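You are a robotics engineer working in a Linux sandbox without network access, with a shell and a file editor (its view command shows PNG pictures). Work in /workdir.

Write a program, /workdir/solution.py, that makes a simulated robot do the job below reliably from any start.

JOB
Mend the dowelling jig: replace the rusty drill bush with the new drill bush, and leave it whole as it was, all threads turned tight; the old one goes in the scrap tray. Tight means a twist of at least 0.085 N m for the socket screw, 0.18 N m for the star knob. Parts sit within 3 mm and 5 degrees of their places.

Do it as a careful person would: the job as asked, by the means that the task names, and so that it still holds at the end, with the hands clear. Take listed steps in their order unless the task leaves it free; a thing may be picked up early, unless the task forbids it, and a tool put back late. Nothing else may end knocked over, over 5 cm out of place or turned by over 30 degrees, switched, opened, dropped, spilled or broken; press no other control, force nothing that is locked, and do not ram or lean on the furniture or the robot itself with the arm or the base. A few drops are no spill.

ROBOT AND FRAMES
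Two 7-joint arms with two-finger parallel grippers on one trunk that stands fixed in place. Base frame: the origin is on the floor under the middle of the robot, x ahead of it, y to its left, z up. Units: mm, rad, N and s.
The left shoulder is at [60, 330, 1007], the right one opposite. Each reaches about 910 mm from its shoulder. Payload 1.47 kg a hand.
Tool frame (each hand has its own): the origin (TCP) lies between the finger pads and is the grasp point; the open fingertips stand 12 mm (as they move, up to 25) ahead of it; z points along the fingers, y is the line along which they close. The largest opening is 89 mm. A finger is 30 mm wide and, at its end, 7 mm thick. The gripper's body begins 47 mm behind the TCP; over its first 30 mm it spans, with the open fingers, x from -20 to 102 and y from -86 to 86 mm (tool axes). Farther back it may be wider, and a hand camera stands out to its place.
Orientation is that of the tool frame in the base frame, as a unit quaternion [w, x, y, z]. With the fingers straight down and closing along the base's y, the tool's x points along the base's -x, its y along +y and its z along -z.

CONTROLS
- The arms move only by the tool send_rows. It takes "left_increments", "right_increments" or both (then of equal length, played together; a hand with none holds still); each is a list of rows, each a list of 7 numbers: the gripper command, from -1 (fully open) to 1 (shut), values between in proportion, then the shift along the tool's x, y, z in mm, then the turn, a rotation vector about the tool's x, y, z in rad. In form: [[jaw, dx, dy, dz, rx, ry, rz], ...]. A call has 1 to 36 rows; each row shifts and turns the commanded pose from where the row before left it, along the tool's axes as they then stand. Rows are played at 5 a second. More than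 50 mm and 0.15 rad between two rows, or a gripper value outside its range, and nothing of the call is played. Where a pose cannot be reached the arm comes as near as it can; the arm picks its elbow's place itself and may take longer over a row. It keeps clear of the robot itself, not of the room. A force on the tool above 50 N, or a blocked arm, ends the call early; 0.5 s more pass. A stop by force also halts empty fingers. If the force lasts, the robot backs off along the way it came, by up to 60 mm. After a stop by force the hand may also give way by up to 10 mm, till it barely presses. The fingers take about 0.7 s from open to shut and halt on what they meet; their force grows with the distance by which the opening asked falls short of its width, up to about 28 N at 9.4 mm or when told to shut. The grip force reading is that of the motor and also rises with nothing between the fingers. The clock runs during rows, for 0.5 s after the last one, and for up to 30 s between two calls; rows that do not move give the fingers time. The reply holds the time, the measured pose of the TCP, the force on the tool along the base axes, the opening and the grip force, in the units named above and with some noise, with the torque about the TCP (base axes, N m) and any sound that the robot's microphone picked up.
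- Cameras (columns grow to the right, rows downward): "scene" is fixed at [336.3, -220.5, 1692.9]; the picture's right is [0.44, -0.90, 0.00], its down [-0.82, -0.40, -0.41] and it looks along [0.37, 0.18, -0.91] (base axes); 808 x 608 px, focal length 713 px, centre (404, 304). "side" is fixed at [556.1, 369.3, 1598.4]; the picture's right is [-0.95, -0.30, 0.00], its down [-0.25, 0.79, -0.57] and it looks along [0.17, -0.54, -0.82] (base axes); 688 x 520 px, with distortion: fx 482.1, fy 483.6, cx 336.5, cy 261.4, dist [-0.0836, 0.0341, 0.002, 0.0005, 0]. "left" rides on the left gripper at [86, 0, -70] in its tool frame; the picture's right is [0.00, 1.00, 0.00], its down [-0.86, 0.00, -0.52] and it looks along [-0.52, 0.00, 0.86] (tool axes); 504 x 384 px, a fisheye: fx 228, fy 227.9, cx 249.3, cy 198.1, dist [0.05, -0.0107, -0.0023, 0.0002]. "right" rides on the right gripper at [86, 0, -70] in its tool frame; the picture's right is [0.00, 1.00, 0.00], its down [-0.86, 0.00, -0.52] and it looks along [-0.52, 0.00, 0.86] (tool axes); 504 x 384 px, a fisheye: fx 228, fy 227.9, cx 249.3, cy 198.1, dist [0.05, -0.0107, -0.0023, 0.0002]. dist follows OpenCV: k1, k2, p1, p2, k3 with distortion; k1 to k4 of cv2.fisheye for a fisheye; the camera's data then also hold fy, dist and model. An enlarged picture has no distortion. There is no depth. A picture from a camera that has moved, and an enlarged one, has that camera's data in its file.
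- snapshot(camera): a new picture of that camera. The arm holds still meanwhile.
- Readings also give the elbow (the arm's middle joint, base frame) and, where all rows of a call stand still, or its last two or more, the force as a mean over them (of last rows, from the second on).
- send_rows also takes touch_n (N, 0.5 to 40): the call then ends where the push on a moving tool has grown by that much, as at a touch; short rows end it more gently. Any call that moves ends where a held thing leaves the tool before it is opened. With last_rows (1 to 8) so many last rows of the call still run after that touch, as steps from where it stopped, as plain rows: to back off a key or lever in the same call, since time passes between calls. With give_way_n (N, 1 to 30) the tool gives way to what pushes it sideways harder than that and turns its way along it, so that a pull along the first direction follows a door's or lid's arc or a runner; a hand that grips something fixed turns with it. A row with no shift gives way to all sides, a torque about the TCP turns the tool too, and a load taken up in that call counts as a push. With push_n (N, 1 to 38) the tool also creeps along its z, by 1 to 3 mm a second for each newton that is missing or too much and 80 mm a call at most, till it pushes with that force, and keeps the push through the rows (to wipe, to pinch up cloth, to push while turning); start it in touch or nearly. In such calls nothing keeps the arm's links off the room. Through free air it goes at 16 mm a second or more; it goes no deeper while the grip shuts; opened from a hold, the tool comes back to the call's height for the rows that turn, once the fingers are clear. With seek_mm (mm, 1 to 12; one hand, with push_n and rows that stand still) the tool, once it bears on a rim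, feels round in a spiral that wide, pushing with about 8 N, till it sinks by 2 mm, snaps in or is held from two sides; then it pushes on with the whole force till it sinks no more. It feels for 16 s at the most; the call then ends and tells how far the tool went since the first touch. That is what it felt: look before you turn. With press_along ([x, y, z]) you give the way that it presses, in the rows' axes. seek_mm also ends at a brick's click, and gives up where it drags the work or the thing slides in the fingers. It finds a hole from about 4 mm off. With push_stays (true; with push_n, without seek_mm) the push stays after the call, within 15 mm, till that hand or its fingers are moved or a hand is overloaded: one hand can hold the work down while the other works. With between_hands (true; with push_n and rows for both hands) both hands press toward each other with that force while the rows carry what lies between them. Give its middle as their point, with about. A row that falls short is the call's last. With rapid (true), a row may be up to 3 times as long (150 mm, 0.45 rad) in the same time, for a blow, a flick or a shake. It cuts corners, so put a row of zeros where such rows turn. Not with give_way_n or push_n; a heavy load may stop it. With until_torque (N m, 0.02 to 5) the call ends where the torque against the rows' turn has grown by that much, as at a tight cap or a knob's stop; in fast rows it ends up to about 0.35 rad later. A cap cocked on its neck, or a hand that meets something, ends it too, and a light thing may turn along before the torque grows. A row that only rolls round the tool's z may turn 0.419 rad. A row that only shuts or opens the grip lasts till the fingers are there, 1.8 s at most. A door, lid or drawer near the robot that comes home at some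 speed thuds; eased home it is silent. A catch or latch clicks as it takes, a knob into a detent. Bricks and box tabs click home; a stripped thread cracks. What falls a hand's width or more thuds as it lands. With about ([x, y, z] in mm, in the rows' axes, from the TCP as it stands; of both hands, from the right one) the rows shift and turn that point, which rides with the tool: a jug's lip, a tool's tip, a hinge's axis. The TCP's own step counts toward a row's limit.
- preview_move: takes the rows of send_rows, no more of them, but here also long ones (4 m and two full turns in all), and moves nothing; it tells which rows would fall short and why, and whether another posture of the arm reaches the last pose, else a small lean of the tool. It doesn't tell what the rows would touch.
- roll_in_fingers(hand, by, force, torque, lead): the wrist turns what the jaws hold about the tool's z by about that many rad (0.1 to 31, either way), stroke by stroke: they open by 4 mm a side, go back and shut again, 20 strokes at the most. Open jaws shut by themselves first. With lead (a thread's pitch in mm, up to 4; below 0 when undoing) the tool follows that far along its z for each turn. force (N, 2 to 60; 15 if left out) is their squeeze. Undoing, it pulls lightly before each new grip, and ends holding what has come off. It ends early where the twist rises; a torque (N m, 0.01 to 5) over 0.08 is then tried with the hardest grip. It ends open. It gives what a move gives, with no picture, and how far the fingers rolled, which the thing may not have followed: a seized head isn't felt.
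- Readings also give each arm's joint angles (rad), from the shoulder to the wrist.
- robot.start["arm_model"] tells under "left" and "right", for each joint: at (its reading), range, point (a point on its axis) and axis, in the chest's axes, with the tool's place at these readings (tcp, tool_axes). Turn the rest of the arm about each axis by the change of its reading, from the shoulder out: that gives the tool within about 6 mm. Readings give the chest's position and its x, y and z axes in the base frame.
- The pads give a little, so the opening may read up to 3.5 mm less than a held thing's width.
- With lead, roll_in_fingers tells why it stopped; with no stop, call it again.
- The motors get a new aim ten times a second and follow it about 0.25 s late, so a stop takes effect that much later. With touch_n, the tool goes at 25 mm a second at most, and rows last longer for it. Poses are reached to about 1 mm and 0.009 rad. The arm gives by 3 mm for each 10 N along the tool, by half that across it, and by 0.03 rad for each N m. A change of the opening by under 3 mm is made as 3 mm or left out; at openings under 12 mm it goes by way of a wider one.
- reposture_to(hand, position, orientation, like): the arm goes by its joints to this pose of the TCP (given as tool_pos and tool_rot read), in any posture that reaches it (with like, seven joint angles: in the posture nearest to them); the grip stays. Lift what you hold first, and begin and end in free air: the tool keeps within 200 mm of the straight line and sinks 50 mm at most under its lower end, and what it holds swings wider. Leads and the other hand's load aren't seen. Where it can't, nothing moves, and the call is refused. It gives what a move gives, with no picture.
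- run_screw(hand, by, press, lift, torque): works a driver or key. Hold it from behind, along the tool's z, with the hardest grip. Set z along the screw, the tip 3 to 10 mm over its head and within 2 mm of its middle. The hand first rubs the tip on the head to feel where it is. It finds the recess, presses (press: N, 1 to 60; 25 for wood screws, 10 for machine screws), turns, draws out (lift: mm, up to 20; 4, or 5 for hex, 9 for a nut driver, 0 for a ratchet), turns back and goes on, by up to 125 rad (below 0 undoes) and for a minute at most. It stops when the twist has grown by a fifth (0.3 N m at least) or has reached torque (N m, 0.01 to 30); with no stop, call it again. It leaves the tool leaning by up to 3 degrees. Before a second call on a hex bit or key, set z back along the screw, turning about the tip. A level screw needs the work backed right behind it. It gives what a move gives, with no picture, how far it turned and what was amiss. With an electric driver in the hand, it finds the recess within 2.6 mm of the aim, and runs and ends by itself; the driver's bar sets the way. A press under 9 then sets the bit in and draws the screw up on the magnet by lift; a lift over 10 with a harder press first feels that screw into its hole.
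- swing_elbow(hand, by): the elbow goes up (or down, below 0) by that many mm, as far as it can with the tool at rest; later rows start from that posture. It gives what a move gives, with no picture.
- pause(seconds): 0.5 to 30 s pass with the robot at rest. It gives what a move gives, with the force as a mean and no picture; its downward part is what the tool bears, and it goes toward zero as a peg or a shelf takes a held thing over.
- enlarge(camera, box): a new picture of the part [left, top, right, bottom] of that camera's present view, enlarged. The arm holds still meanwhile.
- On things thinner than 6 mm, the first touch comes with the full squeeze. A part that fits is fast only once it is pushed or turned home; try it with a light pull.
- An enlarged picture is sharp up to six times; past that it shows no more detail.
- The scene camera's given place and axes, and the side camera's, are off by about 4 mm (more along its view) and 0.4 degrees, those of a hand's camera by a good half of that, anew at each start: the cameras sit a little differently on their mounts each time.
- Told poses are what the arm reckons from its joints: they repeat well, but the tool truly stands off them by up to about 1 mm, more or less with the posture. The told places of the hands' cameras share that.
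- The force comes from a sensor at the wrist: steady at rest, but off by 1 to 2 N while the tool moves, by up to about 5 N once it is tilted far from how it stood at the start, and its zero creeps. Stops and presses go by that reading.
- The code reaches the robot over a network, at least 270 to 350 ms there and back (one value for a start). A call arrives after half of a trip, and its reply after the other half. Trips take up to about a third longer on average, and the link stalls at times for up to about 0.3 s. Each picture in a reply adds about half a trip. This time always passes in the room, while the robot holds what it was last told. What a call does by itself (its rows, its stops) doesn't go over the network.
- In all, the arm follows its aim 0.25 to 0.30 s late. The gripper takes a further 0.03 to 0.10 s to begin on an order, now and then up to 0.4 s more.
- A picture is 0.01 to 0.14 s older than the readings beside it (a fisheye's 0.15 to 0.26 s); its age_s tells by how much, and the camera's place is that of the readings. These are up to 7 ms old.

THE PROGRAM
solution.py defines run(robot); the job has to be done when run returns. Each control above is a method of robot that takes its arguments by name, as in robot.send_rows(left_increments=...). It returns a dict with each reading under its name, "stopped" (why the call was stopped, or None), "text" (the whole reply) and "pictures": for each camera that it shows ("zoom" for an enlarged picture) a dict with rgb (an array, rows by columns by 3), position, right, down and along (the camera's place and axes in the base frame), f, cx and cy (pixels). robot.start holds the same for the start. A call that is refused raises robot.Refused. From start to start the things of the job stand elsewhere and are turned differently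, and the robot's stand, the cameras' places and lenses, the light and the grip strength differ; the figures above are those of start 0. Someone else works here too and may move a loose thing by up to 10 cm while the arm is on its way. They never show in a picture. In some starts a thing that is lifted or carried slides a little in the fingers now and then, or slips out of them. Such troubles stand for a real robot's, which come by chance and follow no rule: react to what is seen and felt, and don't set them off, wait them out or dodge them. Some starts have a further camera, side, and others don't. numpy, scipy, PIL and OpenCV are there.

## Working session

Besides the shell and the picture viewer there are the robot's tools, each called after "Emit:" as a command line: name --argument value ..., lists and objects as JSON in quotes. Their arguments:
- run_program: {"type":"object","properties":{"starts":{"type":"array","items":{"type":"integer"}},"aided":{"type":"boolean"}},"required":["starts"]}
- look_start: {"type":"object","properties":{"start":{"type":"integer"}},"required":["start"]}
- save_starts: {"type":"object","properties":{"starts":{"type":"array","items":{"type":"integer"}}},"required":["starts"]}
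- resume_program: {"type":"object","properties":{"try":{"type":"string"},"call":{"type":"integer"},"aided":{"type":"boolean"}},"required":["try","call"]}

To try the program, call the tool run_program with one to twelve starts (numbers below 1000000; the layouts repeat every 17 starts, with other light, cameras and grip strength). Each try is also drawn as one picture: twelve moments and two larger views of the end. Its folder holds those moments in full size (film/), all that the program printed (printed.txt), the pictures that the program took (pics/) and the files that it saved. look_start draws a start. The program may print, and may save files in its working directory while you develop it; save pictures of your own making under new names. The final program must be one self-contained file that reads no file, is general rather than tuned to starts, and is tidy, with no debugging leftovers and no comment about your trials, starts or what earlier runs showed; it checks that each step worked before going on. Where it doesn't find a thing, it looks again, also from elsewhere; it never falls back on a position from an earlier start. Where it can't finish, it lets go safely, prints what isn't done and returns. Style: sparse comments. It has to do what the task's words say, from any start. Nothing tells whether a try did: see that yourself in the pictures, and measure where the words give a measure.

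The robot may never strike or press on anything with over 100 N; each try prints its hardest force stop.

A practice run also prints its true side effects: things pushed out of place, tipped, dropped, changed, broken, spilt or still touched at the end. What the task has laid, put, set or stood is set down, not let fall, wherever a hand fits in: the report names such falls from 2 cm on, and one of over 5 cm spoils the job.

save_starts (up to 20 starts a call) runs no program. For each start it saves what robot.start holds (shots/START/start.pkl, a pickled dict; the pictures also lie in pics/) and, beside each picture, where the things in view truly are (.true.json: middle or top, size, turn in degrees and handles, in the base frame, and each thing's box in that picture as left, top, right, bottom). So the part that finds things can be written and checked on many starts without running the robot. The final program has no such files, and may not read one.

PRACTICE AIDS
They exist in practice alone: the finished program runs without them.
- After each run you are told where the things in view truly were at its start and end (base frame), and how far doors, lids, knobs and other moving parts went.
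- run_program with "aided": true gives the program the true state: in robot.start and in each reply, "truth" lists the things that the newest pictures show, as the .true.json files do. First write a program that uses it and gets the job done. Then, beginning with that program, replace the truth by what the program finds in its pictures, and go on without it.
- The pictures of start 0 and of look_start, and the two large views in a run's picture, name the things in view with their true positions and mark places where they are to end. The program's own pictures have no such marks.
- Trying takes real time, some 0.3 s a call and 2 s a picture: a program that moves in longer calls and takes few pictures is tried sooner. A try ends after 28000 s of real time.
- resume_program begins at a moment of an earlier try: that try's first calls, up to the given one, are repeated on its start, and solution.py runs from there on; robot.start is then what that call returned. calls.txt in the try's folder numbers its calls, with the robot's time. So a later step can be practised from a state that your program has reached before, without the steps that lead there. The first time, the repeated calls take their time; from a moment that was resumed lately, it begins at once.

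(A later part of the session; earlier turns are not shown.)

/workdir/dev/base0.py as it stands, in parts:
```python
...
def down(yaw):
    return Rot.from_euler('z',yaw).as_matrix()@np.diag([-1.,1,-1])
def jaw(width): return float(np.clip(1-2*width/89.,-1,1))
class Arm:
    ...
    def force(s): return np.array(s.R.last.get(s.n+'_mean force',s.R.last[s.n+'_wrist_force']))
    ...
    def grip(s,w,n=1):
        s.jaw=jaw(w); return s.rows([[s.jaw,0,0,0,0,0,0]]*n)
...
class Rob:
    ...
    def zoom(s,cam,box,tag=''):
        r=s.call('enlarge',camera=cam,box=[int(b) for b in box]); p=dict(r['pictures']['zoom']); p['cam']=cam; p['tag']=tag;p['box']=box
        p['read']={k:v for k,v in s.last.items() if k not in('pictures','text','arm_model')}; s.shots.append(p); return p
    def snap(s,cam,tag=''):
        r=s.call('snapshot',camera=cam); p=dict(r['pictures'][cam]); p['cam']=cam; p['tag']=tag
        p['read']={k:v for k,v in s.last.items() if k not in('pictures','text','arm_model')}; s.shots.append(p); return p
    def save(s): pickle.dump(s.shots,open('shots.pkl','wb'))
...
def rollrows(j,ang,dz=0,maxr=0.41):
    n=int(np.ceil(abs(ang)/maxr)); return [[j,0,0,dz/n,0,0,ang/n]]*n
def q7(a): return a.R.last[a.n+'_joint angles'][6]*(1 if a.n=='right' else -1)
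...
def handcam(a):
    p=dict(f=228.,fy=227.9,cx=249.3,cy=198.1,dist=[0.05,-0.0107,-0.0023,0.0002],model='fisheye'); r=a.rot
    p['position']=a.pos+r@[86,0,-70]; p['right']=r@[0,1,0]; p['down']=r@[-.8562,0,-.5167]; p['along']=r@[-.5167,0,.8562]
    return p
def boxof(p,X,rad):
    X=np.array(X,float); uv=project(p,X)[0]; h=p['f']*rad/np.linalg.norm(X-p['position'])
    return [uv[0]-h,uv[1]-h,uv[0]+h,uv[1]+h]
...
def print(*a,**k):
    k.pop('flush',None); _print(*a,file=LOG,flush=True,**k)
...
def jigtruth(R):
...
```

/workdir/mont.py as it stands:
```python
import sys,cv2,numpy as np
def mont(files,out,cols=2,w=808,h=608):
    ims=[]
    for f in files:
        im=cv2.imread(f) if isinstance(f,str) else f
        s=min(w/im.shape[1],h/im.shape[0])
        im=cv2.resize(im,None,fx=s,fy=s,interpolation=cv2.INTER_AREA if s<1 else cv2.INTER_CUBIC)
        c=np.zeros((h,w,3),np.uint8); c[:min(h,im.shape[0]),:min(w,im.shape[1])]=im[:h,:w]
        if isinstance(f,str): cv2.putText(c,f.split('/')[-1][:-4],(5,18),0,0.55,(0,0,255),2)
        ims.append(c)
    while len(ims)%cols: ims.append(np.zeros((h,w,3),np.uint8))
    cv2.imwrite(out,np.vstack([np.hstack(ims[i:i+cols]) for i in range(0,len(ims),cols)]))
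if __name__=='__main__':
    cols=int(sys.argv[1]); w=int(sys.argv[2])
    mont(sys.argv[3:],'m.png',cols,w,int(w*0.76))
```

View /workdir/m.png

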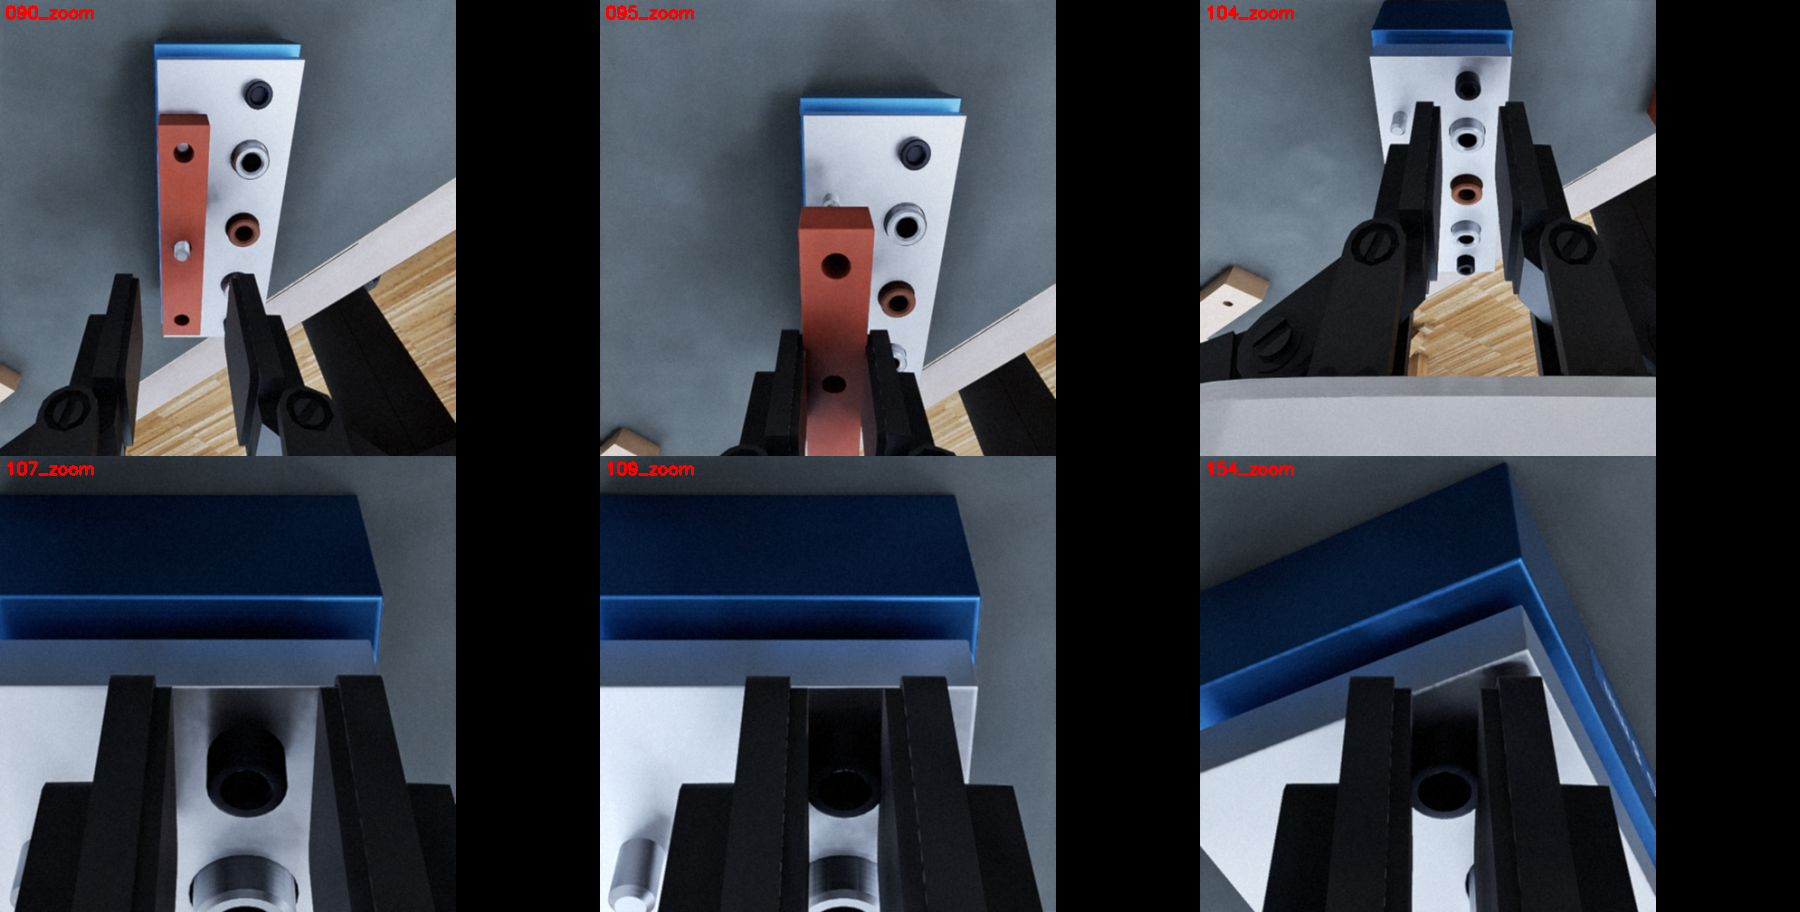

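```bash
cd /workdir/dev; cat > base1.py <<'E'
def wrap(x): return (x+np.pi)%(2*np.pi)-np.pi
def head(h,pitch=0): return down(h+np.pi)@Rot.from_euler('y',pitch).as_matrix()
class Arm2(Arm):
    def sync(s): s.p=s.pos; s.r=s.rot
    def az(s,p=None):
        p=s.p if p is None else p
        return np.arctan2(p[1]-(330 if s.n=='left' else -330),p[0]-60)
    @property
    def h(s):
        g=s.az()-q7(s); return g+wrap(np.arctan2(s.r[1,0],s.r[0,0])-g)
    def rows(s,rows,**k):
        r=Arm.rows(s,rows,**k)
        for w in rows: s.p=s.p+s.r@np.array(w[1:4],float); s.r=s.r@Rot.from_rotvec(w[4:7]).as_matrix()
        if r['stopped'] or 'push_n' in k or np.linalg.norm(s.p-s.pos)>6: s.sync()
        return r
    def to(s,p,h=None,step=40,still=0,**k):
        h0=s.h; h=h0 if h is None else h; p=np.array(p,float)
        n=int(max(1,np.ceil(np.linalg.norm(p-s.p)/step),np.ceil(abs(h-h0)/0.135)))
        rows=[];pp,rr=s.p,s.r
        for i in range(1,n+1):
            q=s.p+(p-s.p)*i/n; r=head(h0+(h-h0)*i/n)
            rows.append([s.jaw,*(rr.T@(q-pp)),*Rot.from_matrix(rr.T@r).as_rotvec()]); pp,rr=q,r
        rows+=[[s.jaw,0,0,0,0,0,0]]*still
        for i in range(0,len(rows),36):
            r=s.rows(rows[i:i+36],**k)
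            if r['stopped']: break
        return r
    def settle(s,p,tol=0.35):
        for i in range(3):
            e=np.array(p)-s.pos
            if np.hypot(*e[:2])<tol and abs(e[2])<0.5: break
            s.to(s.p+0.8*e)
        print('   settle',i,np.array(p)-s.pos)
    def pick(s,y,per=np.pi,p=None):
        return y+per*round((s.az(p)-y)/per)
    def rep(s,tag=''):
        L=s.R.last
        print(tag,'#%d'%s.R.ncall,L['time_s'],s.pos,'e',s.pos-s.p,'h %.1f'%np.degrees(s.h),'w',s.width,'F',s.force,'Tz',L[s.n+'_torque'][2],'q7 %.2f'%q7(s),L['stopped'] or '')
        for l in L['text'].split('\n'):
            if 'sound' in l or 'hear' in l: print('   !!',l)
def setup(robot):
    R=Rob(robot); R.reply=robot.start; R.left=Arm2(R,'left'); R.right=Arm2(R,'right'); R.left.sync(); R.right.sync(); return R
def stroke(a,ang,wopen,p0,back=True):
    rows=[]
    if back:
        a.jaw=jaw(wopen); rows=[[a.jaw,0,0,0,0,0,0]]+rollrows(a.jaw,-ang,a.p[2]-p0[2])
    rows+=[[1,0,0,0,0,0,0]]+rollrows(1,ang,ang/2/np.pi); a.jaw=1
    return a.rows(rows)
def short(R,*names):
    print('      T',[(t['name'][:9],t['centre'],t['yaw'],t['tilt']) for t in R.reply['truth'] if 'centre' in t and any(n in t['name'] for n in names)])
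def look(R,a,X,rad,tag):
    p=R.zoom(a.n,boxof(handcam(a),X,rad),tag); p['truth']=R.reply['truth']
E
cat > e7.py <<'E'
def run(robot):
    R=setup(robot); a=R.right; a.jaw=1
    a.to([700,-230,860]); a.to([700,-230,785],step=20); a.to([700,-230,775],step=2,touch_n=2); a.grip(42); a.to([700,-230,870]); look(R,a,[700,-230,760],30,'knob')
    J,y=jigtruth(R); H=a.pick(y); a.jaw=jaw(28)
    a.to(J(0,17,870),H); R.snap('right')
    a.to(J(0,17,825.5),step=15); a.grip(0)
    a.to(J(0,17,860),step=8)
    a.to([600,-230,860]); a.to([600,-230,786],step=20); a.to([600,-230,778],step=2,touch_n=2); a.rep('bar down'); a.grip(30); a.to([600,-230,870]); look(R,a,[600,-230,760],65,'bar')
    S=5*np.pi/3
    for u in (57,-57):
        J,y=jigtruth(R); a.jaw=jaw(17)
        a.to(J(u,-10,850)); a.rows(rollrows(a.jaw,2.65-q7(a)))
        P=J(u,-10,818.8); a.to(P,step=10); a.settle(P); a.rep('at screw')
        for i in range(11):
            stroke(a,-S,17,a.p if i==0 else P+[0,0,i*5/6],i>0); a.rep('out%d'%i); short(R,'screw','body')
            if i>=5:
                f0=a.force[2]; p=a.p.copy(); a.to(p+[0,0,2],step=1,still=2); a.rep('  pull')
                if a.force[2]>-2: 
                    a.to(p+[0,0,4],step=1,still=2); a.rep('  pull2'); short(R,'screw'); a.to(p+[0,0,.5],step=2); break
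                a.to(p,step=2)
        a.grip(17); short(R,'screw'); a.to(J(u,-10,865)); look(R,a,J(u,-10,800),25,'screw up'); short(R,'screw')
    J,y=jigtruth(R); a.jaw=jaw(66)
    a.to(J(0,0,870),H); look(R,a,J(0,0,790),85,'screws up')
    P=J(0,0,783+22.4-1); a.to(P,step=20); a.settle(P); a.grip(0); a.rep('plate')
    a.to(P+[0,0,12],step=2,still=2); a.rep('lift'); short(R,'screw','plate','body','bush')
    a.to(P+[0,0,50],step=4,still=2); a.rep('lift'); short(R,'screw','plate','body','bush')
    R.zoom('right',[130,40,370,280],'plate held')
    Q=np.array([640,30,P[2]-34]); a.to(Q+[0,0,84]); a.to(Q+[0,0,14],step=15); short(R,'screw','plate')
    a.to(Q-[0,0,3],step=2,touch_n=4); a.rep('plate down'); short(R,'screw','plate'); a.grip(66); short(R,'screw','plate')
    a.to(Q+[0,0,90]); look(R,a,[640,30,760],85,'plate on mat')
    a.jaw=jaw(24); a.to(J(0,-10,870)); look(R,a,J(0,0,785),85,'open jig')
    print('CALL',R.ncall)
    R.save()
E
cat base0.py base1.py e7.py > ../solution.py
```

```text
(no output)
```

Emit:
resume_program --try "006_start0" --call 59 --aided true

```text
start 0: the program ran to its end; ended at 271 s after 74 calls; force stops 1, the hardest at 50 N; side effects: none; picture: runs/010_start0/film.png
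truly, at the start (base frame, mm): dowelling jig body middle [637.0, -106.0, 782.0], turned -43.0 degrees; drill bush middle [607.0, -91.0, 779.0], turned -43.0 degrees; drill bush middle [662.0, 167.0, 769.0], turned -64.0 degrees; drill bush middle [654.0, -135.0, 779.0], turned -43.0 degrees; keeper plate middle [637.0, -106.0, 792.0], turned -43.0 degrees; stop bar middle [649.0, -93.0, 801.0], turned -43.0 degrees; socket screw middle [589.0, -74.0, 786.0], turned -43.0 degrees; socket screw middle [672.0, -152.0, 786.0], turned -43.0 degrees; star knob middle [649.0, -93.0, 820.0], turned -43.0 degrees; rusty drill bush middle [630.0, -113.0, 779.0], turned -43.0 degrees; scrap tray top [790.0, -350.0, 753.0], turned -90.0 degrees; tee handle hex key middle [633.0, -349.0, 810.0], turned -90.0 degrees; jig repair job board middle [705.0, -100.0, 767.0], turned -90.0 degrees
truly, at the end (base frame, mm): dowelling jig body middle [640.0, -89.0, 782.0], turned -75.0 degrees; drill bush middle [623.0, -61.0, 779.0], turned -65.0 degrees; drill bush middle [662.0, 167.0, 769.0], turned -64.0 degrees; drill bush middle [639.0, -123.0, 779.0], turned -82.0 degrees; keeper plate middle [641.0, -89.0, 792.0], turned -75.0 degrees; stop bar middle [601.0, -231.0, 757.0], turned -44.0 degrees; socket screw middle [616.0, -37.0, 787.0], turned -58.0 degrees; socket screw middle [646.0, -147.0, 791.0], turned -147.0 degrees; star knob middle [699.0, -228.0, 760.0], turned -163.0 degrees; rusty drill bush middle [631.0, -92.0, 779.0], turned -73.0 degrees; scrap tray top [790.0, -350.0, 753.0], turned -90.0 degrees; jig repair job board middle [705.0, -100.0, 767.0], turned -90.0 degrees; tee handle hex key middle [634.0, -349.0, 810.0], turned -90.0 degrees; scrap tray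 middle [790.0, -350.0, 760.0], turned -90.0 degrees; care kit job board middle [705.0, -155.0, 540.0], turned -90.0 degrees; dowelling jig leaflet middle [1015.0, -93.0, 873.0], turned -94.0 degrees
```

```bash
cd /workdir; d=$(ls -dt runs/* | head -1); echo $d; cut -c1-260 $d/log.txt | sed 's/\.0\b//g; s/socket sc/sc/g; s/dowelling/body/g'; python3 mont.py 4 500 $(ls $d/pics/*zoom.png | tail -8); tail -1 $d/calls.txt
```

```text
runs/010_start0
bar down #14 139 [ 601.4 -230.6  781.8] e [0. 0. 0.] h -43.5 w 18 F [ 0.4 -0.8  0.1] Tz 0 q7 0.26 stopped in row 4 (right hand): the force on the tool changed by as much as was asked; the commanded pose now lies on the row's line, as far along as the too
   settle 2 [-0.6   1.68  0.2 ]
at screw #23 150.9 [ 673.3 -153.1  818.6] e [0. 0. 0.] h -164.6 w 16.7 F [-0.3 -0.9  1.9] Tz 0 q7 2.60 stopped in row 1 (right hand): the force on the tool passed its limit at 50 N (the readings are from after the stop); the commanded pose is now the measure
out0 #24 154.8 [ 673.2 -151.9  819.4] e [-0.1   1.2  -0.03] h 135.4 w 9.9 F [-1.9  3.   0.7] Tz 0 q7 -2.51 
      T [('body', [639, -105, 782], -43, 0), ('sc', [590, -73, 786], -43, 0), ('sc', [673, -152, 787], -103, 0)]
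out1 #25 162.7 [ 673.3 -152.3  819.6] e [-0.01  0.8  -0.87] h 135.4 w 9.9 F [-0.1  3.3  0.1] Tz -0.01 q7 -2.51 
      T [('body', [639, -106, 782], -44, 0), ('sc', [591, -74, 786], -44, 0), ('sc', [673, -152, 788], -163, 0)]
out2 #26 169.9 [ 673.9 -153.5  821.1] e [ 0.58 -0.4  -0.2 ] h 135.4 w 9.9 F [ 1.   0.8 -0.3] Tz 0 q7 -2.50 
      T [('body', [639, -106, 782], -44, 0), ('sc', [591, -74, 786], -44, 0), ('sc', [673, -153, 788], 137, 0)]
out3 #27 177.4 [ 673.2 -153.   822.7] e [-0.12  0.1   0.57] h 135.4 w 9.9 F [0.1 0.7 0.6] Tz 0 q7 -2.50 
      T [('body', [639, -106, 782], -44, 0), ('sc', [591, -74, 786], -44, 0), ('sc', [673, -153, 789], 78, 0)]
out4 #28 184.6 [ 673.6 -153.5  824. ] e [ 0.27 -0.4   1.03] h 135.4 w 9.9 F [ 0.9  0.7 -2. ] Tz 0.01 q7 -2.51 
      T [('body', [639, -106, 782], -44, 0), ('sc', [591, -74, 786], -44, 0), ('sc', [673, -153, 790], 18, 0)]
out5 #29 192.7 [ 673.1 -153.9  824.9] e [-0.23 -0.8   1.1 ] h 135.4 w 9.9 F [ 1.3 -2.1 -1.2] Tz 0 q7 -2.51 
      T [('body', [639, -107, 783], -44, 0), ('sc', [591, -74, 786], -44, 0), ('sc', [673, -154, 791], -43, 0)]
  pull #30 194.3 [ 673.1 -152.8  826.7] e [-0.23  0.3   0.9 ] h 135.4 w 9.9 F [ 0.68 -0.54 -5.35] Tz 0.01 q7 -2.51 
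out6 #32 204.4 [ 673.8 -153.3  827.2] e [ 0.47 -0.2   2.57] h 135.4 w 9.9 F [ 0.3 -0.2 -0.6] Tz 0.01 q7 -2.51 
      T [('body', [639, -106, 782], -44, 0), ('sc', [591, -74, 786], -44, 0), ('sc', [674, -153, 792], -103, 1)]
  pull #33 206 [ 673.5 -153.2  829.5] e [ 0.17 -0.1   2.87] h 135.4 w 9.9 F [ 0.51  0.08 -0.35] Tz 0.02 q7 -2.51 
  pull2 #34 207.7 [ 673.5 -153.2  831.3] e [ 0.17 -0.1   2.67] h 135.4 w 9.9 F [ 0.34 -0.24 -0.06] Tz 0.01 q7 -2.51 
      T [('sc', [591, -74, 786], -44, 0), ('sc', [674, -153, 796], -103, 1)]
      T [('sc', [591, -74, 786], -44, 0), ('sc', [674, -153, 791], -102, 0)]
      T [('sc', [591, -74, 786], -44, 0), ('sc', [674, -153, 791], -102, 0)]
   settle 2 [-0.31 -0.08  0.2 ]
at screw #44 221.8 [591.3 -74.  818.6] e [ 0.59 -0.36  2.2 ] h -152.9 w 16.7 F [ 0.7 -0.4  0.4] Tz 0.01 q7 2.46 
out0 #45 225.6 [591.2 -73.8 819.7] e [ 0.49 -0.16  2.47] h 147.1 w 8.7 F [0.6 0.2 1.1] Tz 0 q7 -2.63 
      T [('body', [639, -106, 782], -44, 0), ('sc', [591, -74, 787], -122, 0), ('sc', [673, -153, 791], -103, 0)]
out1 #46 231.8 [591.3 -74.2 824.6] e [0. 0. 0.] h -42.2 w 0 F [0.3 0.  1. ] Tz 0.01 q7 0.55 stopped in row 20 (right hand): the held thing left the tool; the commanded pose is now the measured one
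      T [('body', [638, -107, 782], -43, 0), ('sc', [590, -75, 787], -26, 0), ('sc', [673, -153, 791], -102, 0)]
out2 #47 234.6 [591.1 -73.6 824.3] e [-0.21  0.58  3.  ] h -42.2 w 16.7 F [-0.7 -0.4  3.3] Tz 0.01 q7 3.07 
      T [('body', [638, -107, 782], -43, 0), ('sc', [590, -75, 787], -26, 0), ('sc', [673, -153, 791], -102, 0)]
out3 #48 235.8 [591.2 -73.7 824.3] e [-0.11  0.48  2.17] h -42.2 w 16.7 F [-0.9 -0.3  3.2] Tz -0.01 q7 3.07 
      T [('body', [638, -107, 782], -43, 0), ('sc', [590, -75, 787], -26, 0), ('sc', [673, -153, 791], -102, 0)]
out4 #49 237.1 [591.2 -73.7 824.3] e [-0.1   0.49  1.33] h -42.2 w 16.7 F [-0.9 -0.3  3.2] Tz -0.01 q7 3.07 
      T [('body', [638, -107, 782], -43, 0), ('sc', [590, -75, 787], -26, 0), ('sc', [673, -153, 791], -102, 0)]
out5 #50 238.3 [591.2 -73.7 824.3] e [-0.1   0.49  0.5 ] h -42.2 w 16.7 F [-0.8 -0.4  3.1] Tz 0 q7 3.07 
      T [('body', [638, -107, 782], -43, 0), ('sc', [590, -75, 787], -26, 0), ('sc', [673, -153, 791], -102, 0)]
  pull #51 240 [590.9 -73.4 824.6] e [-0.4   0.79 -1.2 ] h -42.2 w 0 F [ 0.57 -1.    0.94] Tz 0.01 q7 3.06 
  pull2 #52 241.6 [591.1 -73.6 826.8] e [-0.2   0.59 -1.  ] h -42.2 w 0 F [ 0.64 -0.48  0.18] Tz 0.01 q7 3.06 
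      T [('sc', [590, -75, 787], -27, 0), ('sc', [673, -153, 791], -102, 0)]
      T [('sc', [590, -75, 787], -27, 0), ('sc', [673, -153, 791], -102, 0)]
      T [('sc', [590, -75, 787], -27, 0), ('sc', [673, -153, 791], -102, 0)]
   settle 2 [-0.03  1.18  1.9 ]
plate #63 256.2 [ 638.7 -105.2  802.3] e [ 0.4   1.03 -3.32] h -189.8 w 72.5 F [-2.97 -0.26 20.3 ] Tz 0.06 q7 3.05 
lift #64 259 [ 639.4 -105.3  818. ] e [1.23 0.92 1.6 ] h -189.8 w 31.3 F [-3.13 -0.6  24.35] Tz 0.45 q7 3.05 
      T [('body', [638, -107, 782], -43, 0), ('drill bus', [608, -92, 779], -39, 0), ('drill bus', [662, 167, 769], -64, 0), ('drill bus', [655, -136, 779], -49, 0), ('keeper pl', [639, -107, 792], -42, 0), ('socket
lift #65 260.8 [ 639.6 -104.7  818.7] e [0. 0. 0.] h -188.5 w 30.4 F [-0.3  0.6  2.1] Tz 0.23 q7 3.05 stopped in row 4 (right hand): the held thing left the tool; the commanded pose is now the measured one
      T [('body', [638, -107, 783], -43, 0), ('drill bus', [608, -92, 779], -39, 0), ('drill bus', [662, 167, 769], -64, 0), ('drill bus', [655, -136, 779], -48, 0), ('keeper pl', [639, -106, 793], -43, 2), ('socket
      T [('keeper pl', [641, -89, 793], -75, 4), ('sc', [616, -37, 787], -58, 0), ('sc', [646, -147, 791], -152, 0)]
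plate down #69 265.7 [637.7 -91.8 820.3] e [0. 0. 0.] h -188 w 13.6 F [ 0.9 -1.8  0. ] Tz 0.03 q7 3.06 stopped in row 4 (right hand): the force on the tool changed by as much as was asked; the commanded pose now lies on the row's line, as far along as the to
      T [('keeper pl', [641, -89, 793], -75, 4), ('sc', [616, -37, 787], -58, 0), ('sc', [646, -147, 791], -152, 0)]
      T [('keeper pl', [641, -89, 792], -75, 4), ('sc', [616, -37, 787], -58, 0), ('sc', [646, -147, 791], -147, 0)]
CALL 74
133 271.2 s enlarge
```

View /workdir/m.png

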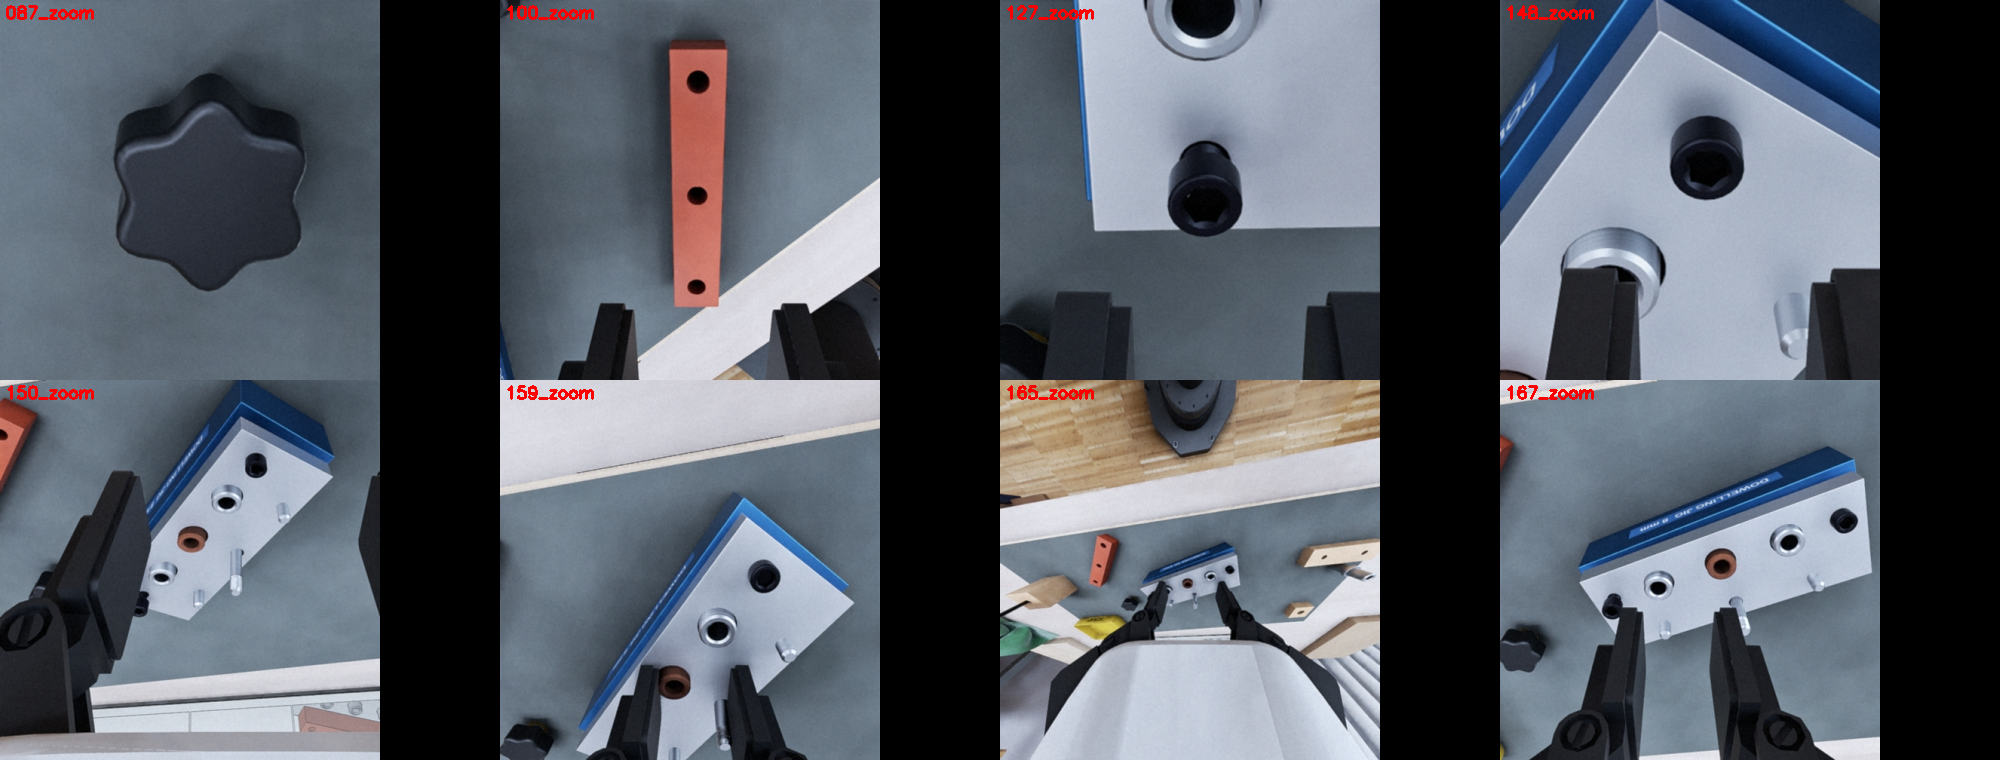

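```bash
cd /workdir; ls; ls dev runs; cat dev/base0.py; cat dev/base1.py
```

```text
dev
dims.py
m.png
m0.png
m1.png
m2.png
mont.py
pics
runs
shots
show.py
solution.py
start0
dev:
base0.py
base1.py
e1.py
e2.py
e3.py
e4.py
e5.py
e6.py
e7.py

runs:
002_start0
003_start0
004_start0
005_start0
006_start0
007_start1
007_start10
007_start11
007_start12
007_start2
007_start3
007_start4
007_start5
007_start6
007_start7
007_start8
007_start9
008_start0
009_start0
010_start0
import numpy as np, cv2, pickle, time
from scipy.spatial.transform import Rotation as Rot
np.set_printoptions(precision=2,suppress=True,linewidth=160)
def down(yaw):
    return Rot.from_euler('z',yaw).as_matrix()@np.diag([-1.,1,-1])
def jaw(width): return float(np.clip(1-2*width/89.,-1,1))
class Arm:
    def __init__(s,R,name): s.R=R; s.n=name; s.jaw=-1.
    @property
    def pos(s): return np.array(s.R.last[s.n+'_tool_pos'])
    @property
    def rot(s):
        w,x,y,z=s.R.last[s.n+'_tool_rot']; return Rot.from_quat([x,y,z,w]).as_matrix()
    @property
    def yaw(s):
        r=s.rot; return np.arctan2(-r[1,0],-r[0,0])
    @property
    def width(s): return s.R.last[s.n+'_gripper_width']
    @property
    def force(s): return np.array(s.R.last.get(s.n+'_mean force',s.R.last[s.n+'_wrist_force']))
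    def rows(s,rows,**k):
        return s.R.call('send_rows',**{s.n+'_increments':[[float(x) for x in r] for r in rows]},**k)
    def plan(s,pos,rot,step=40,turn=0.14,p0=None,r0=None):
        p0=s.pos if p0 is None else p0; r0=s.rot if r0 is None else r0
        rv=Rot.from_matrix(r0.T@rot).as_rotvec(); d=np.array(pos)-p0
        n=int(max(1,np.ceil(np.linalg.norm(d)/step),np.ceil(np.linalg.norm(rv)/turn)))
        out=[];r=r0
        for i in range(n):
            out.append([s.jaw,*(r.T@d/n),*(rv/n)]); r=r@Rot.from_rotvec(rv/n).as_matrix()
        return out
    def go(s,pos,rot=None,step=40,still=0,**k):
        rot=s.rot if rot is None else rot
        rows=s.plan(pos,rot,step)+[[s.jaw,0,0,0,0,0,0]]*still
        for i in range(0,len(rows),36):
            r=s.rows(rows[i:i+36],**k)
            if r['stopped']: break
        return r
    def grip(s,w,n=1):
        s.jaw=jaw(w); return s.rows([[s.jaw,0,0,0,0,0,0]]*n)
    def rep(s,tag=''):
        L=s.R.last
        print(tag,'t',L['time_s'],s.n,s.pos,'yaw %.2f'%np.degrees(s.yaw),'z',s.rot[:2,2]*1000,'w',s.width,'g',L[s.n+'_grasp_force'],'F',s.force,'T',L[s.n+'_torque'],'q',L[s.n+'_joint angles'],'stop',L['stopped'],flush=True)
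class Rob:
    def __init__(s,robot):
        s.r=robot; s.last=robot.start; s.left=Arm(s,'left'); s.right=Arm(s,'right'); s.shots=[]; s.ncall=0
    def call(s,name,**k):
        r=getattr(s.r,name)(**k); s.ncall+=1
        if 'left_tool_pos' in r: s.last=r
        s.reply=r
        return r
    def extra(s):
        for l in s.reply['text'].split('\n'):
            if not l.startswith(('left_','right_','chest','time_s')): print('    |',l)
    def truth(s,name):
        return [t for t in s.reply.get('truth',[]) if t['name']==name]
    def ptruth(s,*names):
        for t in s.reply.get('truth',[]):
            if not names or any(n in t['name'] for n in names): print('    T',t['name'],t.get('centre'),t.get('yaw'),t.get('tilt'),t.get('foot_top_z'))
    def zoom(s,cam,box,tag=''):
        r=s.call('enlarge',camera=cam,box=[int(b) for b in box]); p=dict(r['pictures']['zoom']); p['cam']=cam; p['tag']=tag;p['box']=box
        p['read']={k:v for k,v in s.last.items() if k not in('pictures','text','arm_model')}; s.shots.append(p); return p
    def snap(s,cam,tag=''):
        r=s.call('snapshot',camera=cam); p=dict(r['pictures'][cam]); p['cam']=cam; p['tag']=tag
        p['read']={k:v for k,v in s.last.items() if k not in('pictures','text','arm_model')}; s.shots.append(p); return p
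    def save(s): pickle.dump(s.shots,open('shots.pkl','wb'))
def tip(w): return float(np.interp(w,[0,10,14,20,30,40,52,70,89],[24.5,24.9,25,25,24.7,24,22.4,18.5,12]))
def rollrows(j,ang,dz=0,maxr=0.41):
    n=int(np.ceil(abs(ang)/maxr)); return [[j,0,0,dz/n,0,0,ang/n]]*n
def q7(a): return a.R.last[a.n+'_joint angles'][6]*(1 if a.n=='right' else -1)
def project(p,X):
    X=np.atleast_2d(X)-p['position']; c=np.stack([X@p['right'],X@p['down'],X@p['along']],-1)
    if p.get('model')=='fisheye':
        r=np.hypot(c[:,0],c[:,1])+1e-9; t=np.arctan2(r,c[:,2]); k=p['dist']
        s=t*(1+k[0]*t**2+k[1]*t**4+k[2]*t**6+k[3]*t**8)/r
        return np.stack([p['cx']+p['f']*s*c[:,0],p['cy']+p['fy']*s*c[:,1]],-1)
    return np.stack([p['cx']+p['f']*c[:,0]/c[:,2],p['cy']+p['f']*c[:,1]/c[:,2]],-1)
def handcam(a):
    p=dict(f=228.,fy=227.9,cx=249.3,cy=198.1,dist=[0.05,-0.0107,-0.0023,0.0002],model='fisheye'); r=a.rot
    p['position']=a.pos+r@[86,0,-70]; p['right']=r@[0,1,0]; p['down']=r@[-.8562,0,-.5167]; p['along']=r@[-.5167,0,.8562]
    return p
def boxof(p,X,rad):
    X=np.array(X,float); uv=project(p,X)[0]; h=p['f']*rad/np.linalg.norm(X-p['position'])
    return [uv[0]-h,uv[1]-h,uv[0]+h,uv[1]+h]
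LOG=open('log.txt','w')
_print=print
def print(*a,**k):
    k.pop('flush',None); _print(*a,file=LOG,flush=True,**k)
UV={'dowelling jig body':[(0,0)],'keeper plate':[(0,0)],'stop bar':[(0,17)],'socket screw':[(-57,-10),(57,-10)],'drill bush':[(-32,-10),(32,-10)],'rusty drill bush':[(0,-10)]}
def jigtruth(R):
    b=R.truth('dowelling jig body')[0]; y=np.radians(b['yaw']); c=np.array(b['centre'][:2]); A=[];B=[]
    for t in R.reply['truth']:
        for uv in UV.get(t['name'],[]):
            p=c+np.array([[np.cos(y),-np.sin(y)],[np.sin(y),np.cos(y)]])@uv
            if np.linalg.norm(p-t['centre'][:2])<2: A.append(uv);B.append(t['centre'][:2])
    A=np.array(A,float);B=np.array(B); a=A-A.mean(0); b=B-B.mean(0)
    if len(A)>2: y=np.arctan2((a[:,0]*b[:,1]-a[:,1]*b[:,0]).sum(),(a*b).sum())
    M=np.array([[np.cos(y),-np.sin(y)],[np.sin(y),np.cos(y)]]); c=B.mean(0)-M@A.mean(0)
    return (lambda u,v,z: np.array([*(c+M@[u,v]),z])),y
def near_yaw(a,y,per,q=0):
    want=a.yaw+(q7(a)-q); return y+per*round((want-y)/per)
def goy(a,pos,yaw,**k):
    d=yaw-a.yaw
    if abs(d)>1.5: a.rows(rollrows(a.jaw,-d))
    return a.go(pos,down(yaw),**k)
def wrap(x): return (x+np.pi)%(2*np.pi)-np.pi
def head(h,pitch=0): return down(h+np.pi)@Rot.from_euler('y',pitch).as_matrix()
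class Arm2(Arm):
    def sync(s): s.p=s.pos; s.r=s.rot
    def az(s,p=None):
        p=s.p if p is None else p
        return np.arctan2(p[1]-(330 if s.n=='left' else -330),p[0]-60)
    @property
    def h(s):
        g=s.az()-q7(s); return g+wrap(np.arctan2(s.r[1,0],s.r[0,0])-g)
    def rows(s,rows,**k):
        r=Arm.rows(s,rows,**k)
        for w in rows: s.p=s.p+s.r@np.array(w[1:4],float); s.r=s.r@Rot.from_rotvec(w[4:7]).as_matrix()
        if r['stopped'] or 'push_n' in k or np.linalg.norm(s.p-s.pos)>6: s.sync()
        return r
    def to(s,p,h=None,step=40,still=0,**k):
        h0=s.h; h=h0 if h is None else h; p=np.array(p,float)
        n=int(max(1,np.ceil(np.linalg.norm(p-s.p)/step),np.ceil(abs(h-h0)/0.135)))
        rows=[];pp,rr=s.p,s.r
        for i in range(1,n+1):
            q=s.p+(p-s.p)*i/n; r=head(h0+(h-h0)*i/n)
            rows.append([s.jaw,*(rr.T@(q-pp)),*Rot.from_matrix(rr.T@r).as_rotvec()]); pp,rr=q,r
        rows+=[[s.jaw,0,0,0,0,0,0]]*still
        for i in range(0,len(rows),36):
            r=s.rows(rows[i:i+36],**k)
            if r['stopped']: break
        return r
    def settle(s,p,tol=0.35):
        for i in range(3):
            e=np.array(p)-s.pos
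            if np.hypot(*e[:2])<tol and abs(e[2])<0.5: break
            s.to(s.p+0.8*e)
        print('   settle',i,np.array(p)-s.pos)
    def pick(s,y,per=np.pi,p=None):
        return y+per*round((s.az(p)-y)/per)
    def rep(s,tag=''):
        L=s.R.last
        print(tag,'#%d'%s.R.ncall,L['time_s'],s.pos,'e',s.pos-s.p,'h %.1f'%np.degrees(s.h),'w',s.width,'F',s.force,'Tz',L[s.n+'_torque'][2],'q7 %.2f'%q7(s),L['stopped'] or '')
        for l in L['text'].split('\n'):
            if 'sound' in l or 'hear' in l: print('   !!',l)
def setup(robot):
    R=Rob(robot); R.reply=robot.start; R.left=Arm2(R,'left'); R.right=Arm2(R,'right'); R.left.sync(); R.right.sync(); return R
def stroke(a,ang,wopen,p0,back=True):
    rows=[]
    if back:
        a.jaw=jaw(wopen); rows=[[a.jaw,0,0,0,0,0,0]]+rollrows(a.jaw,-ang,a.p[2]-p0[2])
    rows+=[[1,0,0,0,0,0,0]]+rollrows(1,ang,ang/2/np.pi); a.jaw=1
    return a.rows(rows)
def short(R,*names):
    print('      T',[(t['name'][:9],t['centre'],t['yaw'],t['tilt']) for t in R.reply['truth'] if 'centre' in t and any(n in t['name'] for n in names)])
def look(R,a,X,rad,tag):
    p=R.zoom(a.n,boxof(handcam(a),X,rad),tag); p['truth']=R.reply['truth']
```

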